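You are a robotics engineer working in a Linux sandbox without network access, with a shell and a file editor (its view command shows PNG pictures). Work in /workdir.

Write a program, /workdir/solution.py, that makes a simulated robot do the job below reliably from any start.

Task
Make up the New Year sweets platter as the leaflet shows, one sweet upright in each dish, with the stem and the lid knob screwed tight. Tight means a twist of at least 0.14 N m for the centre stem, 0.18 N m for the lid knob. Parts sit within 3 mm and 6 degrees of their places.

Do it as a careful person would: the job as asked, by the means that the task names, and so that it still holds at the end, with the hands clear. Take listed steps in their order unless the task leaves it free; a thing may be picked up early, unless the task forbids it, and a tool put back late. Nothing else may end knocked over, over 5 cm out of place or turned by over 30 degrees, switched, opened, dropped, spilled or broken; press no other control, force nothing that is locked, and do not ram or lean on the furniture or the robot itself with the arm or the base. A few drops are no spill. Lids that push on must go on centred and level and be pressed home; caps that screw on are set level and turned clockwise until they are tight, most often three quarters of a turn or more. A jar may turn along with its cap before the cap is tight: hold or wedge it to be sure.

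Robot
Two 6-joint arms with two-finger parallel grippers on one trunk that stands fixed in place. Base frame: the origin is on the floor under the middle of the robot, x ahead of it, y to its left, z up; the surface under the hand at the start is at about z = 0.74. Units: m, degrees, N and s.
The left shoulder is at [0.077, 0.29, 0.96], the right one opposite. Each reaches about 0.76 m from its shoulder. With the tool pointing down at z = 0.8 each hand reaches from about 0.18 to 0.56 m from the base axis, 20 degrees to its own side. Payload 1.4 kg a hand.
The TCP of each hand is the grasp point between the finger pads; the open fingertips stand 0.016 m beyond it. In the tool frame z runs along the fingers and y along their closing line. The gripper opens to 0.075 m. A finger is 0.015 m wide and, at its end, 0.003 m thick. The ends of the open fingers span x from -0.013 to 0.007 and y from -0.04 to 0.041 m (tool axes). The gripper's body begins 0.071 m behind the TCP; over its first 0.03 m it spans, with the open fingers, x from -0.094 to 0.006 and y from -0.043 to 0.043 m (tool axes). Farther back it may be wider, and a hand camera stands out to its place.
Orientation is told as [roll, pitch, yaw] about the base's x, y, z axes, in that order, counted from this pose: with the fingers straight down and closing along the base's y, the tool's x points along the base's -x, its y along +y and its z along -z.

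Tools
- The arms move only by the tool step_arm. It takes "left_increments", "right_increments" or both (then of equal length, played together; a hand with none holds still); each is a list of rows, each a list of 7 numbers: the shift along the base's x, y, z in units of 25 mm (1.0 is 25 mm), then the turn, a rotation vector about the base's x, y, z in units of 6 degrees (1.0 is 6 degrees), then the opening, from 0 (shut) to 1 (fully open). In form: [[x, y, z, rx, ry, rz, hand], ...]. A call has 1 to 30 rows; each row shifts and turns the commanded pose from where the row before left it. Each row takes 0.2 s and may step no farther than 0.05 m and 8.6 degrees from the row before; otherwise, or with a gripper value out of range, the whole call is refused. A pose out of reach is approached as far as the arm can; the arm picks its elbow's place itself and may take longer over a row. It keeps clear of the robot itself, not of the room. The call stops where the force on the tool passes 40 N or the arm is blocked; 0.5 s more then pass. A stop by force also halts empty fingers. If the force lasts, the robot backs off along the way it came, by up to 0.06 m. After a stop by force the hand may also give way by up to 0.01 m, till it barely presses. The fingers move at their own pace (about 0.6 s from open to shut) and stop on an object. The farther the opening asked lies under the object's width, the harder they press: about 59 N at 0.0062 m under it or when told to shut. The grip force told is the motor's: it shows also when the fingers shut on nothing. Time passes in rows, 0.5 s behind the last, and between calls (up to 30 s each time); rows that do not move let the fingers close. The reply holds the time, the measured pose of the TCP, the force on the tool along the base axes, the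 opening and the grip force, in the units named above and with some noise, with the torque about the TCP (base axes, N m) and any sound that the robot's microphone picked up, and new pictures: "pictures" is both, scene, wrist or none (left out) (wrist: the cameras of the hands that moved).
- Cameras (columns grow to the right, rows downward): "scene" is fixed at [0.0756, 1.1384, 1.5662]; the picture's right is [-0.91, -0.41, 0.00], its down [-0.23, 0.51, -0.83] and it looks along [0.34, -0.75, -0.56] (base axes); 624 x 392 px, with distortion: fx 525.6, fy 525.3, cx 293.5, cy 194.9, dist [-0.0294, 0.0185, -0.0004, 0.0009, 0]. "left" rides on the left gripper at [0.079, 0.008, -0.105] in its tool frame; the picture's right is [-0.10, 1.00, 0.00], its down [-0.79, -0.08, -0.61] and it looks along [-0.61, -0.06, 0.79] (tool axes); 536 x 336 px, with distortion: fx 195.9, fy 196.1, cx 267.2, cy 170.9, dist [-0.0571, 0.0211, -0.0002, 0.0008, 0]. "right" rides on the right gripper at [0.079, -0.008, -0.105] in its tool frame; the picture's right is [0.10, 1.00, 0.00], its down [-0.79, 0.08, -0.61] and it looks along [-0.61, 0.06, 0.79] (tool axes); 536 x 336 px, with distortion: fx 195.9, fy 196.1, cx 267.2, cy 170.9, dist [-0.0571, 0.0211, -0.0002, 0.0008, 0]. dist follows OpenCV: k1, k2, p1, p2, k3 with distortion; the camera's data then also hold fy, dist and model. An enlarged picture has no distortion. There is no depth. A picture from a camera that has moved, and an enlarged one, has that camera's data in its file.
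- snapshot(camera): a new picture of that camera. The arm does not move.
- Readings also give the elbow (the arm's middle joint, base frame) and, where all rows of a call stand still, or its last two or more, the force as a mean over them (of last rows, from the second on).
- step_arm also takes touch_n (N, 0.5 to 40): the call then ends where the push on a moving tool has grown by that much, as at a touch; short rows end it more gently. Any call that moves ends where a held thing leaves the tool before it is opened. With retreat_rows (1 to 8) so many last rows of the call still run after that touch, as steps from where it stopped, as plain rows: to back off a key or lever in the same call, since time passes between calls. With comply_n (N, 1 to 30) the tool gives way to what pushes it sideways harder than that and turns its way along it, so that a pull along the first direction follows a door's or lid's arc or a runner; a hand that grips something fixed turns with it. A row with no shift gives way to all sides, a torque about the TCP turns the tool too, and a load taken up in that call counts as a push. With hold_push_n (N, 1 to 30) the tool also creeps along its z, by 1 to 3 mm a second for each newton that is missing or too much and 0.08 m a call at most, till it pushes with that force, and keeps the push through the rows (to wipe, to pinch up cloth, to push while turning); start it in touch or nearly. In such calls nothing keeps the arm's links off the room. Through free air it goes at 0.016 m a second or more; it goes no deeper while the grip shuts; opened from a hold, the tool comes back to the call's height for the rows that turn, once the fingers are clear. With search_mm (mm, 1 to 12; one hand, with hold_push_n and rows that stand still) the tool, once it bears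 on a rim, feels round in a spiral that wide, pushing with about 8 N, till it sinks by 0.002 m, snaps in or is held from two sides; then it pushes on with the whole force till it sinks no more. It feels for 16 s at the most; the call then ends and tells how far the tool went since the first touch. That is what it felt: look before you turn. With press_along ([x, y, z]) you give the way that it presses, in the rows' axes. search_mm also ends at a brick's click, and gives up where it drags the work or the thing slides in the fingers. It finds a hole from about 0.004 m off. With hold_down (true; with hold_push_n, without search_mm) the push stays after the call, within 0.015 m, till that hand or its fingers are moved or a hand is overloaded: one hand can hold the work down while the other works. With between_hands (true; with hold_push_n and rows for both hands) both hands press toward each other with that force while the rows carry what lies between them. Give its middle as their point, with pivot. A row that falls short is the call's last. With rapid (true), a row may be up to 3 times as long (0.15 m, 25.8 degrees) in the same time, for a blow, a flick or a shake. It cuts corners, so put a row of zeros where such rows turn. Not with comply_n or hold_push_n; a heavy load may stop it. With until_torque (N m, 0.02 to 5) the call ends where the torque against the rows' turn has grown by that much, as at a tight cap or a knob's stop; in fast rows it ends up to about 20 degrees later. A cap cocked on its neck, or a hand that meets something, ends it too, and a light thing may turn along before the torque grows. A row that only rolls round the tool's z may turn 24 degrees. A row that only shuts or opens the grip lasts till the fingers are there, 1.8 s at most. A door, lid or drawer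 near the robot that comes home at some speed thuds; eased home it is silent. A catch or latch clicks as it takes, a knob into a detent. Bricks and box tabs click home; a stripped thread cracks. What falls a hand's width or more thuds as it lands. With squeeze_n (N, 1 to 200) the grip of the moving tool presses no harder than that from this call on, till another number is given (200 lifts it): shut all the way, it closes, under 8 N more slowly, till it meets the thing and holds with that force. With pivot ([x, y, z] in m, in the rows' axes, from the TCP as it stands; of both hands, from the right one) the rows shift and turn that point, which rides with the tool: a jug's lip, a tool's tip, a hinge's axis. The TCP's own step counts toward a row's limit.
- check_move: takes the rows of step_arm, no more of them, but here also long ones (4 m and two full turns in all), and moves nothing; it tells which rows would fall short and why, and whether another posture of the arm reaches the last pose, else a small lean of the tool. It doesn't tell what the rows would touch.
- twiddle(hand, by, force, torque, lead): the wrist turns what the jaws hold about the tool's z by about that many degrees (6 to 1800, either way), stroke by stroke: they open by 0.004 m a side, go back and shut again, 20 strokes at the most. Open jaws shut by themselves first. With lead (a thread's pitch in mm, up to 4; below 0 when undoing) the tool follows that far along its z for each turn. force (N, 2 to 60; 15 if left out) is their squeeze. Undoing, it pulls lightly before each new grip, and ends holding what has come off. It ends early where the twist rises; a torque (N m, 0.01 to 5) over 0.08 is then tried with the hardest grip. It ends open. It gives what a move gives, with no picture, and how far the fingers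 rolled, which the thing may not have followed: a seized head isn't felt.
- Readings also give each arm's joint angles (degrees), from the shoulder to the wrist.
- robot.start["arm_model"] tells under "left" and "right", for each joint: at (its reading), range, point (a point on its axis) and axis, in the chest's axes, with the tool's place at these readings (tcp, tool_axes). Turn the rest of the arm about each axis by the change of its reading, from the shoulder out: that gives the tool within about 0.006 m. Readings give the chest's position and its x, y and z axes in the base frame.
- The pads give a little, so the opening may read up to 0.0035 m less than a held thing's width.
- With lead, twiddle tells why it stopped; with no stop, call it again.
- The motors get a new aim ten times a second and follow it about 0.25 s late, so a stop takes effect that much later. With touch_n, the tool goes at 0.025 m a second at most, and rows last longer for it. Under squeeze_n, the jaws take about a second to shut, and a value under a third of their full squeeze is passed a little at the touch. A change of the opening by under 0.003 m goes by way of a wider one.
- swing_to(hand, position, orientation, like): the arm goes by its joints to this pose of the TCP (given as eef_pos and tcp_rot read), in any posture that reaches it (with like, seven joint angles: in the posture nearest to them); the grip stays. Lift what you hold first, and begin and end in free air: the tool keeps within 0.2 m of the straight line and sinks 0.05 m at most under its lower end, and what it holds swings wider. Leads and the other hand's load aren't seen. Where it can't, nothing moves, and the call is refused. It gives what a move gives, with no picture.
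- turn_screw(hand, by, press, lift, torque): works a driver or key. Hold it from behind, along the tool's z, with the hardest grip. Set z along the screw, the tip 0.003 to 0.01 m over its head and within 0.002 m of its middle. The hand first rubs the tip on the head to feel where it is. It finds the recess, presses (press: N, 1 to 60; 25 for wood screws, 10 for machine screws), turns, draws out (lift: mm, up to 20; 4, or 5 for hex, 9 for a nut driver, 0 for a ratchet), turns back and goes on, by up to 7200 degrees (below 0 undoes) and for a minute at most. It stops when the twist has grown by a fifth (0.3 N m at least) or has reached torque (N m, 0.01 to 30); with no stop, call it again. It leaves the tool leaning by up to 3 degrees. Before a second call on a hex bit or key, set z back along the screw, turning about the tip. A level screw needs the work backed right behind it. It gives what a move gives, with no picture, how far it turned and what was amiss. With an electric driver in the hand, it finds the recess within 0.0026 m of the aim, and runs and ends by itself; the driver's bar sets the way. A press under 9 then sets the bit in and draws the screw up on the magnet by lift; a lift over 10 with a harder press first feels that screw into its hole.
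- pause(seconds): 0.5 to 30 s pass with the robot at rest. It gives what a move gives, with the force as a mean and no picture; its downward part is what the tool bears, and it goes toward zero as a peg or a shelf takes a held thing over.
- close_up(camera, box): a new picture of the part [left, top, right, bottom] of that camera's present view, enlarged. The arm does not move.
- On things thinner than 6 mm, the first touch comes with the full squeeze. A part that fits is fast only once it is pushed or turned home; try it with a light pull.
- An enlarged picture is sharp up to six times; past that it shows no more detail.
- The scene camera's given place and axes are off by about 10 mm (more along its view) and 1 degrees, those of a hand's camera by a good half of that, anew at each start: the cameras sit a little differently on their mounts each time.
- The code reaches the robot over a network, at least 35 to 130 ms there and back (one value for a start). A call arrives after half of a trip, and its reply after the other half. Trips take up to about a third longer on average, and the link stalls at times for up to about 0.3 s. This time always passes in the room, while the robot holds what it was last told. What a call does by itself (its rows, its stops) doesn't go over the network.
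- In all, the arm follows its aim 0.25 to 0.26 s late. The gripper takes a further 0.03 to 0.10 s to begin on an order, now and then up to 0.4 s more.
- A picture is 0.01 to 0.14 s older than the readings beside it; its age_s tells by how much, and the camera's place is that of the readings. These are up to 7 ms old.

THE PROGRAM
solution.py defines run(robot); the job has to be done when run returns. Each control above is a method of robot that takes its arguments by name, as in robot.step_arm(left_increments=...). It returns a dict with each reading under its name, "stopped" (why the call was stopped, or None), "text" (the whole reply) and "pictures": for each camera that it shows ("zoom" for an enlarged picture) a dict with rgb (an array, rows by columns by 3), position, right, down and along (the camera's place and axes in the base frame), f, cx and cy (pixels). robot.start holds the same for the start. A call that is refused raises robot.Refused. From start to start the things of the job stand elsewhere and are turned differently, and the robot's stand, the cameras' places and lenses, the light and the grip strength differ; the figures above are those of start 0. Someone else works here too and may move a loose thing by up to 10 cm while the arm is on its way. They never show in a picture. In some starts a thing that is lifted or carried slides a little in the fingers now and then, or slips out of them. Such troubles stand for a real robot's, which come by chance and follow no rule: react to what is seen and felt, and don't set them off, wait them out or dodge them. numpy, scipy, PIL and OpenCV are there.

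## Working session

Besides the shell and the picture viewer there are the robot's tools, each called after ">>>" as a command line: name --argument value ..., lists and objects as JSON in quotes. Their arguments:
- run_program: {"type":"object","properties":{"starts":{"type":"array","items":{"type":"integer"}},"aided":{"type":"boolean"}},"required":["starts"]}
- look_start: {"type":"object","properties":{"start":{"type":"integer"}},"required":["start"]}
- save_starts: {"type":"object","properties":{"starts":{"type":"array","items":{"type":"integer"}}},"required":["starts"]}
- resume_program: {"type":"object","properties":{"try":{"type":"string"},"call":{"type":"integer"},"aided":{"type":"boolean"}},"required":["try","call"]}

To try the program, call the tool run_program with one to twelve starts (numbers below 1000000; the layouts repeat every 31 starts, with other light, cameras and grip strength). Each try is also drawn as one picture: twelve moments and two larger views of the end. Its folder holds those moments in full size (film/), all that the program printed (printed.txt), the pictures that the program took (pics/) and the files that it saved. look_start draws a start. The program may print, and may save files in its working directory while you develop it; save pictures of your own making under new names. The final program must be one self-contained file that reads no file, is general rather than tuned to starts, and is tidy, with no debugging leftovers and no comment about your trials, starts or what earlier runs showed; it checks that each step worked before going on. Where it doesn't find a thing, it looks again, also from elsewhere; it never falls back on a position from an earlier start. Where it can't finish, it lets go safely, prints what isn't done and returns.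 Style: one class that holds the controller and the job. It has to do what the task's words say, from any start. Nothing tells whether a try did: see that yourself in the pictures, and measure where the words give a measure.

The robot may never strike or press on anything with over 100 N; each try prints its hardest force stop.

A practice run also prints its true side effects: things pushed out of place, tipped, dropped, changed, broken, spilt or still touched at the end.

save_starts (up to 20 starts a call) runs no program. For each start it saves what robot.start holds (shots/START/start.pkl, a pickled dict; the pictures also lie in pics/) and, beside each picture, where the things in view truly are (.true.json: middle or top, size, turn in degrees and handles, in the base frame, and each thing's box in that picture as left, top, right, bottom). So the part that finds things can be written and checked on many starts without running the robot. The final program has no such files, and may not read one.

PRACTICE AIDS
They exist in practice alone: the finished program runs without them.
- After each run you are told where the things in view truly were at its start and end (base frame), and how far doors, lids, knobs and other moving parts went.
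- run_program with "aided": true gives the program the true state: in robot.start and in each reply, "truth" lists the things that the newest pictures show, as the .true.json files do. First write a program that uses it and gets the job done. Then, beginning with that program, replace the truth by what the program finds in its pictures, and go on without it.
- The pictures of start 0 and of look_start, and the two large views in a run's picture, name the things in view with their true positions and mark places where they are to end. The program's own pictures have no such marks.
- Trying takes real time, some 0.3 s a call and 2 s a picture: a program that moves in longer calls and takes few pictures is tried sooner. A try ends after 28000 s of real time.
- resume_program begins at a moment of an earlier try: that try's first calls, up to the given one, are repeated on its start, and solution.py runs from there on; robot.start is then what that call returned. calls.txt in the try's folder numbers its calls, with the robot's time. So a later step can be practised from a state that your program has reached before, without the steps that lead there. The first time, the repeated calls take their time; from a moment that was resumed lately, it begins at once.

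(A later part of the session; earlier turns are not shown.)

```bash
cd /workdir && cat src/a_geometry.py src/b_shapes.py
```

```text
"""Makes up the New Year sweets platter, guided by the two hand cameras."""
from itertools import product
from types import SimpleNamespace

import cv2
import numpy as np

# ---------------------------------------------------------------- geometry

DEG = np.pi / 180
UP = np.array([0.0, 0.0, 1.0])
TABLE = 0.74


def rotation(vector):
    return cv2.Rodrigues(np.array(vector, float))[0]


def turn_of(R):
    return cv2.Rodrigues(np.array(R, float))[0].ravel()


def rx(angle):
    return rotation([angle, 0, 0])


def ry(angle):
    return rotation([0, angle, 0])


def rz(angle):
    return rotation([0, 0, angle])


def pose(position=(0, 0, 0), R=np.eye(3)):
    T = np.eye(4)
    T[:3, :3], T[:3, 3] = R, position
    return T


def inverse(T):
    return pose(-T[:3, :3].T @ T[:3, 3], T[:3, :3].T)


def apply(T, points):
    return np.asarray(points) @ T[:3, :3].T + T[:3, 3]


def moved(T, step):
    """T shifted by step[:3] and turned about its own origin by step[3:], in the outer axes."""
    return pose(T[:3, 3] + step[:3], rotation(step[3:]) @ T[:3, :3])


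def step_between(A, B):
    return np.r_[B[:3, 3] - A[:3, 3], turn_of(B[:3, :3] @ A[:3, :3].T)]


def raised(T, height):
    return pose(T[:3, 3] + height * UP, T[:3, :3])


def standing(xy, yaw=0.0):
    return pose([*xy, TABLE], rz(yaw))


def heading(T):
    return np.arctan2(T[1, 0] - T[0, 1], T[0, 0] + T[1, 1])


def lean_of(T):
    return np.arccos(np.clip(T[2, 2], -1, 1))


def apart(A, B):
    """The level distance between two poses."""
    return np.linalg.norm(A[:2, 3] - B[:2, 3])


def wrapped(angle, period=2 * np.pi):
    return (angle + period / 2) % period - period / 2


def unit(v):
    return v / np.linalg.norm(v, axis=-1, keepdims=True)


def skew(v):
    return np.array([[0, -v[2], v[1]], [v[2], 0, -v[0]], [-v[1], v[0], 0]])


# ---------------------------------------------------------------- the arms

SIDES = {"left": 1.0, "right": -1.0}
DOWN = np.diag([-1.0, 1.0, -1.0])
WRIST_TO_TCP = np.array([0.044, 0.0, 0.1663])
UPPER_ARM, FOREARM, WRIST_DROP = 0.264, np.array([0.245, 0.0, 0.06]), 0.074
JOINT_LOW = np.array([-148, -88, 24, -88, 2, -118]) * DEG
JOINT_HIGH = np.array([173, 118, 175, 88, 178, 118]) * DEG
LINK_MASSES = np.array([1.4, 1.0, 0.45, 0.4, 0.7])


def arm_base(side):
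    return np.array([0.06, 0.3 * SIDES[side], 0.96])


def bearing(side, T):
    x, y = T[:2, 3] - arm_base(side)[:2]
    return np.arctan2(y, x)


def chain(side, q):
    """The tool's pose, and a point on and the direction of each joint's axis."""
    s, base = SIDES[side], arm_base(side)
    swing = rz(-s * q[0])
    shoulder = base + 0.02 * swing[:, 0]
    elbow = shoulder + UPPER_ARM * (swing @ ry(q[1]))[:, 2]
    wrist = elbow + swing @ ry(q[1] + q[2] - np.pi / 2) @ FOREARM
    pitched = swing @ ry(q[1] + q[2] + q[3] - np.pi)
    hand = wrist - WRIST_DROP * pitched[:, 2]
    leant = pitched @ rx(s * (q[4] - np.pi / 2))
    R = leant @ rz(s * q[5]) @ DOWN
    points = np.array([base, shoulder, elbow, wrist, hand, hand])
    axes = np.array([-s * UP, swing[:, 1], swing[:, 1], swing[:, 1], s * pitched[:, 0], s * leant[:, 2]])
    return pose(hand + R @ WRIST_TO_TCP, R), points, axes


def forward(side, q):
    return chain(side, q)[0]


def jacobian(side, q, point):
    """How a body that rides on the tool shifts at this point, and turns, with each joint."""
    _, points, axes = chain(side, q)
    return np.vstack([np.cross(axes, point - points).T, axes.T])


def joints_at(side, T, straightest=0.0):
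    """The joint angles for a tool pose; where it is too far, the elbow goes as straight as allowed."""
    s, R = SIDES[side], T[:3, :3]
    hand = T[:3, 3] - R @ WRIST_TO_TCP - arm_base(side)
    swing = np.arctan2(hand[1], hand[0])
    M = rz(-swing) @ R @ DOWN
    pitch = np.arctan2(M[0, 2], M[2, 2])
    out = np.hypot(hand[0], hand[1]) - 0.02 + WRIST_DROP * np.sin(pitch)
    up = hand[2] + WRIST_DROP * np.cos(pitch)
    a, b, crook = UPPER_ARM, np.linalg.norm(FOREARM), np.arctan2(FOREARM[2], FOREARM[0])
    bend = max(straightest - crook, np.arccos(np.clip((out * out + up * up - a * a - b * b) / (2 * a * b), -1, 1)))
    shoulder = np.arctan2(out, up) - np.arctan2(b * np.sin(bend), a + b * np.cos(bend))
    elbow = bend + crook
    return np.array([-s * swing, shoulder, elbow, pitch + np.pi - shoulder - elbow,
                     np.pi / 2 - s * np.arcsin(np.clip(M[1, 2], -1, 1)), s * np.arctan2(M[1, 0], M[1, 1])])


def joint_room(q):
    return min((q - JOINT_LOW).min(), (JOINT_HIGH - q).min())


def gravity_torques(side, q):
    T, points, axes = chain(side, q)
    centres = np.vstack([(points[1:5] + points[2:]) / 2, points[5] + 0.06 * T[:3, 2]])
    weights = np.triu(np.ones((6, 5)), -1) * LINK_MASSES * 9.81
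    levers = weights @ centres - weights.sum(1)[:, None] * points
    return (axes * np.cross(levers, -UP)).sum(1)


def read_pose(reply, side):
    roll, pitch, yaw = np.array(reply[side + "_tcp_rot"]) * DEG
    return pose(reply[side + "_eef_pos"], rz(yaw) @ ry(pitch) @ rx(roll) @ DOWN)


def read_joints(reply, side):
    """The joint readings, with their rounding evened out by the tool's pose."""
    q = np.delete(reply[side + "_joint angles"], 2) * DEG
    T = forward(side, q)
    weight = 1 / np.repeat([1.5e-4, 7e-4], 3)
    A = np.vstack([jacobian(side, q, T[:3, 3]) * weight[:, None], np.eye(6) / 6e-4])
    b = np.r_[step_between(T, read_pose(reply, side)) * weight, np.zeros(6)]
    return q + np.linalg.lstsq(A, b, rcond=None)[0]


def tool_axes(yaw, tilt=0.0):
    """Fingers down and closing level, leant by tilt so that they point out along yaw."""
    return rz(yaw) @ ry(-tilt) @ DOWN


def sweep(side, A, B):
    """Tool poses from A to B that swing round the shoulder and keep a held thing level."""
    base, ends = arm_base(side)[:2], []
    for T in (A, B):
        x, y = T[:2, 3] - base
        swing, twist = np.arctan2(y, x), heading(T[:3, :3] @ DOWN)
        lean = turn_of(rz(-twist) @ T[:3, :3] @ DOWN)
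        ends.append(np.r_[swing, np.hypot(x, y), T[2, 3], swing + wrapped(twist - swing), lean])
    count = int(np.linalg.norm((ends[1] - ends[0]) / [0.07, 0.035, 0.035, 0.13, 0.13, 0.13, 0.13])) + 2
    return [pose([*(base + out * rz(swing)[:2, 0]), z], rz(twist) @ rotation(lean) @ DOWN)
            for swing, out, z, twist, *lean in np.linspace(*ends, count)]


# The readings come from the motors. The tool lies off them by the gears' give and play, which are
# the robot's own, and by errors that are measured anew each time: the joints' zeros (0:6), the
# camera's seat (6:12) and the arm's seat (12:17).
GIVE = np.array([0, 0.048, 0, 0.62, 1.68, 0]) * DEG
PLAY = np.array([0.18, 0.089, 0.034, 0.058, 0.086, 0.1]) * DEG
ERROR_MEANS = np.r_[np.zeros(16), -1.0 * DEG]
ERROR_SPREADS = np.r_[[3 * DEG] * 6, [0.008] * 3, [0.6 * DEG] * 3, [0.012] * 3, 0.3 * DEG, 0.45 * DEG]
ERROR_DRIFTS = np.r_[[0.04 * DEG] * 6, np.zeros(11)]


def arm_seat(side, errors):
    base = pose(arm_base(side))
    return moved(base, np.r_[errors[12:17], 0]) @ inverse(base)


def true_tool(side, bent, errors):
    """The tool's true pose for joint readings that give and play have been added to."""
    return arm_seat(side, errors) @ forward(side, bent + errors[:6])


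def sensitivity(side, bent, errors, mount, point):
    """How a thing that the camera sees at this point seems to shift and turn with each error."""
    tool = true_tool(side, bent, errors)

    def about(centre):
        return np.block([[np.eye(3), skew(centre - point)], [np.zeros((3, 3)), np.eye(3)]])

    return np.hstack([jacobian(side, bent + errors[:6], apply(inverse(arm_seat(side, errors)), point)),
                      about(apply(tool, mount[:3, 3] + errors[6:9])) @ np.kron(np.eye(2), tool[:3, :3]),
                      about(arm_base(side))[:, :5]])


def rough_readings(side, T, errors):
    return joints_at(side, inverse(arm_seat(side, errors)) @ T, JOINT_LOW[2] + errors[2] + 2 * DEG) - errors[:6]


def readings_for(side, T, errors):
    """The joint readings at which the tool truly has this pose, or comes near it."""
    q = rough_readings(side, T, errors)
    return np.clip(q - GIVE * gravity_torques(side, q), JOINT_LOW + 1.5 * DEG, JOINT_HIGH - 1.5 * DEG)


def friction_lag(side, q):
    """How far a joint's aim must lead it to make it move."""
    return np.array([0.36, 0.3 + 0.105 * abs(gravity_torques(side, q)[1]), 0.95, 0.8, 0.72, 0.68]) * DEG


# ---------------------------------------------------------------- the things and the hand
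# A thing's frame has its origin under its middle, with z up. A dish's x points to its curved wall,
# an ingot's x along its length and the platter's x through a bay that takes a cream dish.

PLATTER_RADIUS, RIM_BORE, RIM_TOP, RIB_TOP, FLOOR, HUB_TOP = 0.1189, 0.1108, 0.0157, 0.0142, 0.006, 0.0115
DISH_ARC, DISH_MIDDLE, DISH_FLAT, DISH_GAP, DISH_WALL, DISH_TOP = 0.1074, 0.0655, 0.0236, 0.0021, 0.0026, 0.024
LID_TOP, BOSS_TOP, STUD_LENGTH, THREAD_LENGTH = 0.038, 0.051, 0.0125, 0.004
LEAFLET_FOOT = np.array([[0.15, 0.21, 0], [0, 0.21, 0], [0, -0.21, 0], [0.15, -0.21, 0]])
DISHES, SWEETS, SMALL = ("cream", "green"), ("jelly", "ingot"), ("jelly", "ingot", "stem", "knob")

# socket: the height of the part that meets its seat first; leeway: how far off it may land and still go in;
# folds: in how many turns it looks the same; patch: the tint, radius and height of its telling colour.
KINDS = {key: SimpleNamespace(name=name, count=count, radius=radius, socket=socket, leeway=leeway, folds=folds,
                              patch=patch)
         for key, name, count, radius, socket, leeway, folds, patch in [
    ("platter", "platter", 1, 0.119, 0, 0.003, 6, ("red", 0.11, 0.01)),
    ("stem", "centre stem", 1, 0.013, 0, 0.0009, 24, ("gold", 0.014, 0.022)),
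    ("cream", "cream dish", 3, 0.058, 0, 0.0014, 1, ("pale", 0.04, 0.015)),
    ("green", "green dish", 3, 0.058, 0, 0.0014, 1, ("green", 0.04, 0.015)),
    ("jelly", "jelly cup", 3, 0.022, 0, 0.003, 24, ("gold", 0.018, 0.025)),
    ("ingot", "chocolate ingot", 3, 0.024, 0, 0.003, 2, ("gold", 0.018, 0.016)),
    ("lid", "lid", 1, 0.118, LID_TOP, 0.0015, 24, ("red", 0.014, 0.046)),
    ("knob", "lid knob", 1, 0.014, 0, 0.0009, 24, ("gold", 0.014, 0.013))]}

# Mixes of red, green and blue that rise into a thing, whatever lies behind it.
RED, GOLD, WHITE = (0.7, -0.7, 0), (0, 1, -1.3), (-0.3, 0.3, 1)
GREEN, ORANGE, GREY = (-1, 0.8, 0.2), (0.7, 0, -1), (-1, -0.5, 2)
LIGHT, DARK, LIT_RED, LIT_GREEN = (0.4, 0.7, 0.7), (-0.4, -0.7, -0.7), (1, -0.2, -0.2), (0.2, 1, 0.6)


def ring(radius, z, across=None, corners=48):
    a = np.linspace(0, 2 * np.pi, corners + 1)
    return np.c_[radius * np.cos(a), (across or radius) * np.sin(a), np.full(len(a), z)]


def dome(radius, z0, z1):
    return [ring(radius * np.cos(a), z0 + (z1 - z0) * np.sin(a)) for a in (0, 0.3, 0.6, 0.9, 1.2, 1.5)]


def petal(inset, z):
    """A dish's outline, anticlockwise."""
    radius, flat, gap = DISH_ARC - inset, DISH_FLAT + inset, DISH_GAP + inset
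    half = (flat / 2 - gap) / np.cos(30 * DEG)
    a = np.linspace(-1, 1, 25) * (30 * DEG - np.arcsin(gap / radius))
    xy = np.vstack([[flat, -half], np.c_[radius * np.cos(a), radius * np.sin(a)], [flat, half], [flat, -half]])
    return np.c_[xy - [DISH_MIDDLE, 0], np.full(len(xy), z)]


def trace(line, count):
    """Evenly spaced points along a line of corners, and its direction at each."""
    s = np.r_[0, np.cumsum(np.linalg.norm(np.diff(line, axis=0), axis=1))]
    at = (np.arange(count) + 0.5) / count * s[-1]
    ahead, here, behind = (np.transpose([np.interp(at + d * s[-1] / count, s, c) for c in line.T])
                           for d in (0.3, 0, -0.3))
    return here, unit(ahead - behind)


def crease(line, count, colour, sign=1, facing=(-2, 2)):
    """Edge rows along a level line: point, direction, the way the colour rises, the colour,
    and the range in which the line's right-hand side must face the eye for the edge to show."""
    points, along = trace(line, count)
    return np.c_[points, along, sign * np.cross(UP, along), np.tile(np.r_[colour, facing], (count, 1))]


def lump(lines, colour, count):
    """A convex body whose outline is an edge."""
    return np.vstack(lines), colour, count


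# A finger's cuts: tool z, its two edges in x, its inner and outer face beyond half the opening.
FINGER = np.array([[0.016, 0.0052, -0.0069, 0.0003, 0.0029], [-0.007, 0.006, -0.0255, 0.0003, 0.0062],
                   [-0.032, 0.006, -0.0524, 0.003, 0.02], [-0.06, 0.006, -0.08, 0.003, 0.03]])


def finger_lumps(width, pieces=3):
    cuts = [[[x, width / 2 + y, z] for x, y in product(sizes[:2], sizes[2:])] for z, *sizes in FINGER]
    return [np.vstack(cuts[k:k + 2]) * [1, side, 1] for k in range(pieces) for side in (1, -1)]


def hand_points(width):
    """Points all over the hand and its camera, in the tool's frame."""
    def block(*spans, pitch=0.011):
        axes = [np.linspace(low, high, int((high - low) / pitch) + 2) for low, high in spans]
        return np.stack(np.meshgrid(*axes), -1).reshape(-1, 3)

    cuts = [[np.interp(-z, -FINGER[:, 0], sizes) for sizes in FINGER.T] for z in np.arange(0.016, -0.06, -0.005)]
    finger = np.vstack([block((x1, x0), (y0, y1), (z, z), pitch=0.007) for z, x0, x1, y0, y1 in cuts])
    finger += [0, width / 2, 0]
    half = max(0.05, width / 2 + 0.033)
    return np.vstack([finger, finger * [1, -1, 1], block((-0.094, 0.006), (-half, half), (-0.07, -0.06)),
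                      block((-0.075, -0.013), (-0.031, 0.031), (-0.2, -0.08), pitch=0.03),
                      block((0.0, 0.102), (-0.023, 0.023), (-0.133, -0.103), pitch=0.016)])


def looks():
    """For each kind, its creases and its lumps."""
    rim, bore = petal(0, DISH_TOP), petal(DISH_WALL, DISH_TOP)
    edge, turned_to, turned_away = ring(PLATTER_RADIUS, RIM_TOP, corners=120), (0.15, 2), (-2, -0.1)
    ribs = [crease(np.array([[r0, y, RIB_TOP], [r1, y, RIB_TOP]]) @ rz(a).T, 12, LIGHT, 1, turned_to)
            for a in np.arange(30, 360, 60) * DEG for r0, r1, y in ((0.026, 0.1, -0.0004), (0.1, 0.026, 0.0004))]
    return dict(
        platter=([crease(edge, 110, RED, 1, (-2, 0.05)), crease(edge, 110, LIT_RED, 1, (0.2, 2)),
                  crease(ring(RIM_BORE, RIM_TOP, corners=120), 90, LIGHT, -1, (-2, -0.2)),
                  crease(ring(0.0201, HUB_TOP), 24, LIGHT, 1, turned_to), *ribs], []),
        cream=([crease(rim, 80, WHITE), crease(bore, 70, LIGHT, -1, turned_away)], []),
        green=([crease(rim, 80, GREEN, 1, (-2, 0.1)), crease(rim, 80, LIT_GREEN, 1, (0.1, 2)),
                crease(bore, 70, LIT_GREEN, -1, turned_away), crease(petal(0, 0), 40, GREEN, 1, turned_to)], []),
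        jelly=([crease(ring(0.022, 0.032), 36, WHITE), crease(ring(0.0182, 0.032), 30, ORANGE)],
               [lump([ring(0.0146, 0), ring(0.0195, 0.03)], ORANGE, 40),
                lump([ring(0.022, 0.032), ring(0.022, 0.031)], None, 0)]),
        ingot=([], [lump([ring(0.0168, 0, 0.0111), ring(0.021, 0.0167, 0.0139)], GOLD, 50),
                    lump([ring(0.024, 0.0202, 0.0165), ring(0.0213, 0.0222, 0.0149)], GOLD, 60),
                    lump(dome(0.0108, 0.0202, 0.031), GOLD, 30)]),
        knob=([], [lump([ring(0.0134, 0), ring(0.0134, 0.0125), *dome(0.012, 0.0125, 0.024)], GOLD, 60)]),
        stem=([], [lump([ring(0.0121, 0), ring(0.0121, 0.0378)], GOLD, 60),
                   lump([ring(0.0026, 0.038), ring(0.0026, 0.0655), ring(0.0015, 0.0675)], GREY, 24)]),
        lid=([crease(ring(0.0039, BOSS_TOP), 10, RED, -1)],
             [lump([ring(0.015, LID_TOP), ring(0.015, BOSS_TOP)], RED, 36)]),
        skirt=([], [lump([ring(r, z, corners=120) for r, z in ((0.1179, 0), (0.1179, 0.0337), (0.109, LID_TOP))],
                         GREY, 90)]),
        leaflet=([crease(LEAFLET_FOOT, 120, GREY)], []),
        fingers=([], [lump([piece], DARK, 50) for piece in finger_lumps(0.075)]))


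def reliefs():
    """For each kind, level lines with their width as seen from above; no width means filled."""
    dish = [(petal(0, 0.003), 0), (petal(DISH_WALL / 2, DISH_TOP), DISH_WALL)]
    ribs = [(np.array([[0, 0, RIB_TOP], [RIM_BORE, 0, RIB_TOP]]) @ rz(a).T, 0.003) for a in np.arange(30, 360, 60) * DEG]
    return dict(platter=[(ring(PLATTER_RADIUS, FLOOR), 0), (ring(0.115, RIM_TOP), 0.008), (ring(0.003, 0.024), 0), *ribs],
                cream=dish, green=dish, jelly=[(ring(0.022, 0.032), 0)],
                ingot=[(ring(0.024, 0.022, 0.0165), 0), (ring(0.011, 0.031), 0)], knob=[(ring(0.014, 0.026), 0)],
                stem=[(ring(0.0124, 0.038), 0), (ring(0.003, 0.068), 0)],
                lid=[(ring(0.118, LID_TOP), 0), (ring(0.015, BOSS_TOP), 0)])


LOOKS, RELIEFS = looks(), reliefs()


def body_points(kind):
    """Points round a thing's top and foot."""
    top = np.vstack([trace(line, 40)[0] for line, _ in RELIEFS[kind]])
    return np.vstack([top, top * [1, 1, 0]])


def contours(eye, lumps):
    """Edge rows along the outline that a union of convex lumps shows to the eye."""
    ahead = unit(-eye)
    across = unit(np.cross(ahead, [0.01, 0.02, 1]))
    axes = np.c_[across, np.cross(ahead, across), ahead]

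    def flat(points):
        p = (points - eye) @ axes
        return p[:, :2] / np.maximum(p[:, 2:], 1e-3)

    hulls = [p[cv2.convexHull(np.float32(1000 * flat(p)), returnPoints=False)[:, 0]] for p, _, _ in lumps]
    hulls = [np.vstack([h, h[:1]]) for h in hulls]
    rows = []
    for hull, (body, colour, count) in zip(hulls, lumps):
        if colour is None:
            continue
        points, along = trace(hull, count)
        shown = np.ones(count, bool)
        for other in (flat(h) for h in hulls if h is not hull):
            sides, offsets = unit(np.diff(other, axis=0)), flat(points)[:, None] - other[:-1]
            shown &= (sides[:, 0] * offsets[..., 1] - sides[:, 1] * offsets[..., 0]).min(1) < -0.001
        rows.append(np.c_[points, along, unit(body.mean(0) - points), np.tile(colour, (count, 1))][shown])
    return rows


def edges(parts, eye):
    """The edges that a rigid group of (look, pose) shows to an eye, both in the group's frame."""
    rows = []
    for look, T in parts:
        (creases, lumps), own_eye = LOOKS[look], apply(inverse(T), eye)
        found = contours(own_eye, lumps) if lumps else []
        if creases:
            c = np.vstack(creases)
            facing = (np.cross(c[:, 3:6], UP) * unit(own_eye - c[:, :3])).sum(1)
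            found.append(c[(facing > c[:, 12]) & (facing <= c[:, 13]), :12])
        e = np.vstack(found)
        rows.append(np.c_[apply(T, e[:, :3]), e[:, 3:6] @ T[:3, :3].T, e[:, 6:9] @ T[:3, :3].T, e[:, 9:]])
    return np.vstack(rows)


def alone(kind):
    return [(look, np.eye(4)) for look in (("lid", "skirt") if kind == "lid" else (kind,))]
```

```bash
cd /workdir && cat src/c_vision.py src/d_plan.py
```

```text
# ---------------------------------------------------------------- measuring in pictures


def camera_pose(picture):
    U, _, V = np.linalg.svd(np.c_[picture["right"], picture["down"], picture["along"]])
    return pose(picture["position"], U @ V)


def lens_of(picture):
    return dict(focal=np.array([picture["f"], picture.get("fy", picture["f"])]),
                centre=np.array([picture["cx"], picture["cy"]]), size=np.array(picture["rgb"].shape[1::-1]),
                dist=np.array(picture.get("dist", np.zeros(5)), float))


def project(view, points):
    p = (np.asarray(points) - view.T[:3, 3]) @ view.T[:3, :3]
    x, y = p[..., 0] / np.maximum(p[..., 2], 1e-3), p[..., 1] / np.maximum(p[..., 2], 1e-3)
    k1, k2, p1, p2, k3 = view.dist
    r2 = np.minimum(x * x + y * y, 4.0)
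    gain = 1 + r2 * (k1 + r2 * (k2 + r2 * k3))
    bent = x * gain + 2 * p1 * x * y + p2 * (r2 + 2 * x * x), y * gain + p1 * (r2 + 2 * y * y) + 2 * p2 * x * y
    return np.stack(bent, -1) * view.focal + view.centre


def rays(view, pixels):
    K = np.array([[view.focal[0], 0, view.centre[0]], [0, view.focal[1], view.centre[1]], [0, 0, 1]])
    xy = cv2.undistortPoints(np.reshape(pixels, (-1, 1, 2)).astype(float), K, view.dist)[:, 0]
    return np.c_[xy, np.ones(len(xy))] @ view.T[:3, :3].T


def on_level(view, pixels, z):
    """Where the rays through these pixels meet the level z."""
    r = rays(view, pixels)
    return view.T[:3, 3] + r * ((z - view.T[2, 3]) / np.minimum(r[:, 2], -1e-3))[:, None]


def pixels_per_metre(view, T):
    return view.focal[0] / max(0.05, (T[:3, 3] - view.T[:3, 3]) @ view.T[:3, 2])


def sample(image, pixels):
    pixels = np.float32(pixels)
    return cv2.remap(image, pixels[..., 0], pixels[..., 1], cv2.INTER_LINEAR)


def paint(view, image, points, value, margin):
    """Fills the outline that these points have in the picture, widened by margin (pixels)."""
    hull = cv2.convexHull(np.int32(np.clip(project(view, points), -3000, 3000)))
    cv2.fillConvexPoly(image, hull, value)
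    cv2.polylines(image, [hull], True, value, 2 * int(margin) + 1)


def beside_hand(view, tool, width):
    """1 where the picture shows something else than its own hand."""
    free = np.pad(np.ones(np.subtract(view.image.shape[:2], 4), np.float32), 2)
    half = max(0.05, width / 2 + 0.035)
    for piece in finger_lumps(width) + [np.array([*product((-0.094, 0.008), (-half, half), (-0.09, -0.058))])]:
        paint(view, free, apply(tool, piece), 0, 0.009 * view.focal[0])
    return free


def edges_in(view, parts, T):
    """A thing's edge points, their pixels, the picture's direction in which the colour rises, the colour."""
    rows = edges(parts, apply(inverse(T), view.T[:3, 3]))
    points = apply(T, rows[:, :3])
    pixels = project(view, points)
    along, rise = (project(view, points + 1e-4 * rows[:, k:k + 3] @ T[:3, :3].T) - pixels for k in (3, 6))
    normals = unit(along[:, ::-1] * [1, -1] + 1e-12)
    return points, pixels, normals * np.sign((normals * rise).sum(1))[:, None], rows[:, 9:12]


def search(view, parts, guesses, reach, grain=0.0012):
    """The guess whose edges lie best on the picture's when slid by up to reach, and its score (0 to 1)."""
    density = pixels_per_metre(view, guesses[0])
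    scale = min(1.0, 1 / (grain * density))
    span = int(reach * density * scale) + 1
    small = cv2.GaussianBlur(cv2.resize(view.image, None, fx=scale, fy=scale, interpolation=cv2.INTER_AREA), (0, 0), 0.8)
    gain = cv2.resize(view.free, small.shape[1::-1]) / (cv2.GaussianBlur(small.mean(2), (0, 0), 2) + 20)
    slopes, best = {}, (-1, guesses[0])
    for T in guesses:
        _, pixels, normals, colours = edges_in(view, parts, T)
        total = np.zeros((2 * span + 1,) * 2, np.float32)
        for (u, v), (nx, ny), colour in zip(np.int32(np.round((pixels + 0.5) * scale - 0.5)) + span, np.float32(normals), map(tuple, colours)):
            if colour not in slopes:
                slopes[colour] = [np.pad(g * gain / 0.04, 2 * span) for g in np.gradient(small @ np.float32(colour))]
            if 0 <= v < small.shape[0] + 2 * span and 0 <= u < small.shape[1] + 2 * span:
                gy, gx = (g[v:v + 2 * span + 1, u:u + 2 * span + 1] for g in slopes[colour])
                total += np.clip(gx * nx + gy * ny - 0.5 * np.abs(gx * ny - gy * nx), 0, 1)
        v, u = np.unravel_index(total.argmax(), total.shape)
        if total[v, u] / len(pixels) > best[0]:
            middle = T[:3, 3] + 0.02 * UP
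            shifted = on_level(view, project(view, middle) + np.array([u - span, v - span]) / scale, middle[2])[0]
            best = total[v, u] / len(pixels), pose(T[:3, 3] + shifted - middle, T[:3, :3])
    return best[1], best[0]


def fit(view, parts, T, spread, slack=0.002, cover=None):
    """Draws a thing's edges onto the picture's, from a pose that is at most about slack off.
    spread holds the six standard deviations by which the pose may leave T.
    cover tells for each pixel the height of the top of whatever else lies there."""
    density, start, prior = pixels_per_metre(view, T), T, np.diag(1 / np.square(spread))
    finest = max(1.0, 0.0003 * density)
    for window in np.r_[np.geomspace(max(2.0, slack * density), finest, 5), finest]:
        points, pixels, normals, colours = edges_in(view, parts, T)
        pitch = max(0.5, window / 6)
        offsets = np.arange(-int(2.5 * window / pitch) - 2, int(2.5 * window / pitch) + 3) * pitch
        lines = pixels[:, None] + normals[:, None] * offsets[:, None]
        along = normals[:, None, ::-1] * [1, -1]
        profiles = sum(sample(view.image, lines + k * 2 * pitch * along) for k in (-1, 0, 1)) / 3
        rise = np.gradient(np.einsum("nsk,nk->ns", profiles, colours), pitch, axis=1) / (profiles.mean((1, 2)) + 20)[:, None]
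        free = sample(view.free, lines) > 0.99
        shown = free[:, len(offsets) // 2] & (cover is None or sample(cover, pixels[None])[0] < points[:, 2] + 0.004)
        before, here, after = rise[:, :-2], rise[:, 1:-1], rise[:, 2:]
        peaks = np.maximum(here, 0) * (here >= before) * (here >= after) * free[:, 1:-1] * shown[:, None]
        places = offsets[1:-1] + pitch * np.clip((before - after) / np.minimum(2 * (before + after) - 4 * here, -1e-9), -0.5, 0.5)
        J = np.stack([((project(view, apply(moved(T, 1e-5 * e) @ inverse(T), points)) - pixels) * normals).sum(1) / 1e-5
                      for e in np.eye(6)], 1)
        step, each = np.zeros(6), np.arange(len(points))
        for _ in range(4):
            pick = (peaks * np.exp(-0.5 * ((places - (J @ step)[:, None]) / window) ** 2)).argmax(1)
            found, strength = places[each, pick], peaks[each, pick]
            for _ in range(2):
                weights = np.minimum(1, strength / 0.04) ** 2 / (1 + ((found - J @ step) / (0.4 * window)) ** 2) / (0.5 * window) ** 2
                information = J.T @ (J * weights[:, None])
                step = np.linalg.solve(information + prior, J.T @ (weights * found) - prior @ step_between(start, T))
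        T = moved(T, step)
    agree = (np.abs(found - J @ step) < 1.2 * finest) & (strength > 0.02)
    return SimpleNamespace(T=T, information=information, shown=shown.mean(), match=agree.sum() / max(12, shown.sum()),
                           pixels=pixels[shown], found=(pixels + normals * found[:, None])[shown], agree=agree[shown], normals=normals[shown], weights=weights[shown])


def tints(view):
    """Masks of the picture's colours, judged against the table's wood."""
    levels = np.log(cv2.GaussianBlur(view.image, (0, 0), 0.8) + 8)
    red, yellow = levels[..., 0] - levels[..., 1], levels[..., 1] - levels[..., 2]
    wood = (np.abs(red - 0.1) < 0.17) & (np.abs(yellow - 0.28) < 0.17) & (levels[..., 1] > 4.3)
    if wood.any():
        red, yellow = red - np.median(red[wood]), yellow - np.median(yellow[wood])
    return dict(red=(red > 0.45) & (yellow < 0), green=red < -0.35, pale=(yellow < -0.055) & (np.abs(red + 0.1) < 0.1),
                gold=(yellow > 0.25) | ((yellow > 0.1) & (red > 0.12)))


def patches(view, kind):
    """The places where the picture has a patch of this kind's colour and size, the clearest first."""
    (tint, radius, height), pitch = KINDS[kind].patch, 0.004
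    x, y = np.mgrid[0.1:0.9:pitch, -0.8:0.85:pitch]
    points = np.stack([x, y, np.full(x.shape, TABLE + height)], -1)
    pixels = project(view, points)
    seen = sample(view.free, pixels) * (np.linalg.norm(points - view.T[:3, 3], axis=-1) < 0.6)
    tinted = sample(np.float32(tints(view)[tint]), pixels) * seen
    inner, outer = (cv2.GaussianBlur(tinted, (0, 0), k * radius / pitch)
                    / np.maximum(cv2.GaussianBlur(seen, (0, 0), k * radius / pitch), 0.5) for k in (0.5, 1.2))
    excess = inner - outer
    peaks = (excess > 0.12) & (excess >= cv2.dilate(excess, np.ones((int(radius / pitch) * 2 + 1,) * 2)))
    return points[peaks][np.argsort(-excess[peaks])][:12] - height * UP


def turns_to_try(kind):
    folds = KINDS[kind].folds
    return [0.0] if folds == 24 else (np.arange(24 // folds) - 12 // folds) * 15 * DEG


def fit_nearby(view, parts, T, turns, reach, spread, cover=None, grain=0.0012):
    """The best fit from T turned by any of these angles and slid by up to reach; None if nothing lies there."""
    fits = []
    for sector in np.array_split(turns, 3 if len(turns) > 3 else 1):
        slid, score = search(view, parts, [moved(T, np.r_[0, 0, 0, 0, 0, a]) for a in sector], reach, grain)
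        fits += [fit(view, parts, slid, spread, 0.0025, cover)] if score > 0.12 else []
    return max(fits, key=lambda f: f.match, default=None)


def candidates(view, kind, room):
    """Fits of this kind to those of the picture's patches that don't lie on the leaflet."""
    spread, reach = [0.005, 0.005, 0.002, 0.01, 0.01, yaw_spread(kind)], 0.3 * KINDS[kind].patch[1] + 0.005
    fits = [fit_nearby(view, alone(kind), pose(place), turns_to_try(kind), reach, spread, grain=0.0017)
            for place in patches(view, kind) if clearance(room, np.linspace(view.T[:3, 3], place + 0.01 * UP, 40)) > 0]
    return [f for f in fits if f and f.shown > 0.5]


def yaw_spread(kind):
    return 1e-4 if KINDS[kind].folds == 24 else 0.15


def doubt_of(view, kind, fitted):
    """A fit's covariance, which allows for blur and for errors of shape."""
    ray, small = fitted.T[:3, 3] - view.T[:3, 3], kind in SMALL
    noise = np.linalg.inv(fitted.information + np.diag([1, 1, 1] + [1e4 if small else 1] * 2 + [1]))
    noise += np.diag(np.square([0.0004] * 3 + [1.0 if small else 0.006] * 2 + [0.006]))
    blur = 0.2 / (KINDS[kind].radius * pixels_per_metre(view, fitted.T))
    noise[:3, :3] += np.outer(ray, ray) * (0.002 + blur + 0.03 * small + 0.01 * (kind == "lid")) ** 2
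    return noise


def sighting(view, thing, fitted):
    """A fit and its weight in the camera's frame."""
    noise = doubt_of(view, thing.kind, fitted)
    axes = np.kron(np.eye(2), view.T[:3, :3])
    return SimpleNamespace(view=view, thing=thing, T=inverse(view.T) @ fitted.T, weight=axes.T @ np.linalg.inv(noise) @ axes)


# ---------------------------------------------------------------- room, grasps and seats

CELL, MAP_CORNER, MAP_SIZE = 0.002, np.array([0.0, -0.9]), np.array([500, 900])


def cells(points):
    return np.int32(np.clip(np.round((points[..., :2] - MAP_CORNER) / CELL), 0, MAP_SIZE - 1))


def height_map(things, margin):
    """The height of what stands on each cell of the table, with everything widened by margin."""
    lines = []
    for thing in things:
        if lean_of(thing.T) < 20 * DEG:
            lines += [(apply(thing.T, line), width) for line, width in RELIEFS[thing.kind]]
        else:
            points = apply(thing.T, body_points(thing.kind))
            hull = points[cv2.convexHull(cells(points), returnPoints=False)[:, 0]]
            lines.append((np.c_[hull[:, :2], np.full(len(hull), points[:, 2].max())], 0))
    ground = np.full(MAP_SIZE, TABLE, np.float32)
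    for line, width in sorted(lines, key=lambda item: item[0][:, 2].max()):
        corners, top = [cells(line)[:, ::-1].copy()], float(line[:, 2].max())
        if not width:
            cv2.fillPoly(ground, corners, top)
        cv2.polylines(ground, corners, True, top, max(1, round((width + 2 * margin) / CELL)))
    return ground


def leaflet_room(leaflet):
    """Heights that keep the hands off the leaflet, which leans back from its foot."""
    x, y = np.indices(MAP_SIZE) * CELL + (MAP_CORNER - leaflet[:2, 3])[:, None, None]
    return np.float32(TABLE + np.clip((x + 0.004) * 1.6, 0, 0.3) * (np.abs(y) < LEAFLET_FOOT[0, 1] + 0.002))


def clearance(ground, points):
    return (points[..., 2] - ground[tuple(np.moveaxis(cells(points), -1, 0))]).min()


def distance_to_track(points, a, b):
    along = np.clip((points[..., :2] - a) @ (b - a) / max((b - a) @ (b - a), 1e-9), 0, 1)
    return np.linalg.norm(points[..., :2] - a - along[..., None] * (b - a), axis=-1)


def pinches(places, tip_height, width, gaps, squeeze, tilts=(-10, 0, 10, 20, 30, 38, 45, 50)):
    """Grasps in a thing's frame at places (x, y, heading, drawback). The fingers close level, across the
    heading, end tip_height over the thing's foot, and stand open by gaps to take it and to let it go."""
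    hands = [hand_points(width + gap) for gap in gaps]
    return [SimpleNamespace(
        tool=pose([x, y, tip_height + 0.008 * (np.cos(tilt) + max(np.sin(tilt), -np.sin(tilt) / 2))],
                  tool_axes(yaw, tilt)) @ pose([0.003, 0, -0.008]),
        width=width, openings=width + np.array(gaps), hands=hands, squeeze=squeeze,
        drawback=drawback + abs(tilt - 15 * DEG))
        for (x, y, yaw, drawback), tilt in product(places, np.array(tilts) * DEG)]


def grasps():
    arc = [(*(rz(a) @ [DISH_ARC - DISH_WALL / 2, 0, 0] - [DISH_MIDDLE, 0, 0])[:2], a + turn, 2 * abs(a))
           for a in np.array([0, -13, 13]) * DEG for turn in (np.pi / 2, -np.pi / 2)]
    sides = [(*(rz(s * 30 * DEG) @ [0.072, -s * (DISH_GAP + DISH_WALL / 2), 0] - [DISH_MIDDLE, 0, 0])[:2],
              s * 30 * DEG + turn, 0.3) for s in (1, -1) for turn in (0, np.pi)]
    rim = [(*rz(a * DEG)[:2, 0] * 0.1149, a * DEG + turn, 0)
           for a in (*range(-10, 350, 60), *range(10, 360, 60)) for turn in (np.pi / 2, -np.pi / 2)]
    dish, middle = pinches(arc + sides, 0.0125, 0.0036, (0.024, 0.01), 30), [(0, 0, 0, 0)]
    return dict(platter=pinches(rim, 0.008, 0.0098, (0.022, 0.016), 30, (0, 10, 20, 30)), cream=dish, green=dish,
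                jelly=pinches(middle, 0.021, 0.043, (0.024, 0.01), 10),
                ingot=pinches(middle, 0.011, 0.032, (0.024, 0.009), 10)
                + pinches([(0, 0, np.pi / 2, 0.8)], 0.012, 0.047, (0.022, 0.007), 10),
                stem=pinches(middle, 0.017, 0.0235, (0.026, 0.018), 25)
                + pinches([(0, 0, 0, 1.5)], 0.022, 0.0235, (0.014, 0.012), 25),
                knob=pinches(middle, 0.0035, 0.027, (0.024, 0.016), 25),
                lid=pinches(middle, LID_TOP + 0.0025, 0.0285, (0.024, 0.016), 40))


GRASPS = grasps()
SCREW_GRASPS = dict(stem=pinches([(0, 0, 0, 0)], 0.017, 0.0235, (0.026, 0.016), 12, [15])[0],
                    knob=pinches([(0, 0, 0, 0)], 0.0045, 0.027, (0.024, 0.014), 12, [15])[0])


def seats():
    """The leaflet's places in the platter's frame. A thing is guided from entry above its seat
    and comes to rest at rest above it."""
    def seat(kind, T, entry=0.0, rest=0.0):
        return SimpleNamespace(kind=kind, T=T, entry=entry, rest=rest, thing=None)

    found = [seat("stem", pose(HUB_TOP * UP), STUD_LENGTH, THREAD_LENGTH),
             seat("lid", pose(RIM_TOP * UP), BOSS_TOP - LID_TOP + STUD_LENGTH),
             seat("knob", pose((RIM_TOP + BOSS_TOP) * UP), STUD_LENGTH, THREAD_LENGTH)]
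    for k in range(6):
        bay = pose(FLOOR * UP, rz(k * 60 * DEG)) @ pose([DISH_MIDDLE, 0, 0])
        found += [seat(DISHES[k % 2], bay, RIB_TOP - FLOOR),
                  seat(SWEETS[k % 2], bay @ pose([0.002, 0, 0.002], rz(np.pi / 2)))]
    return found
```

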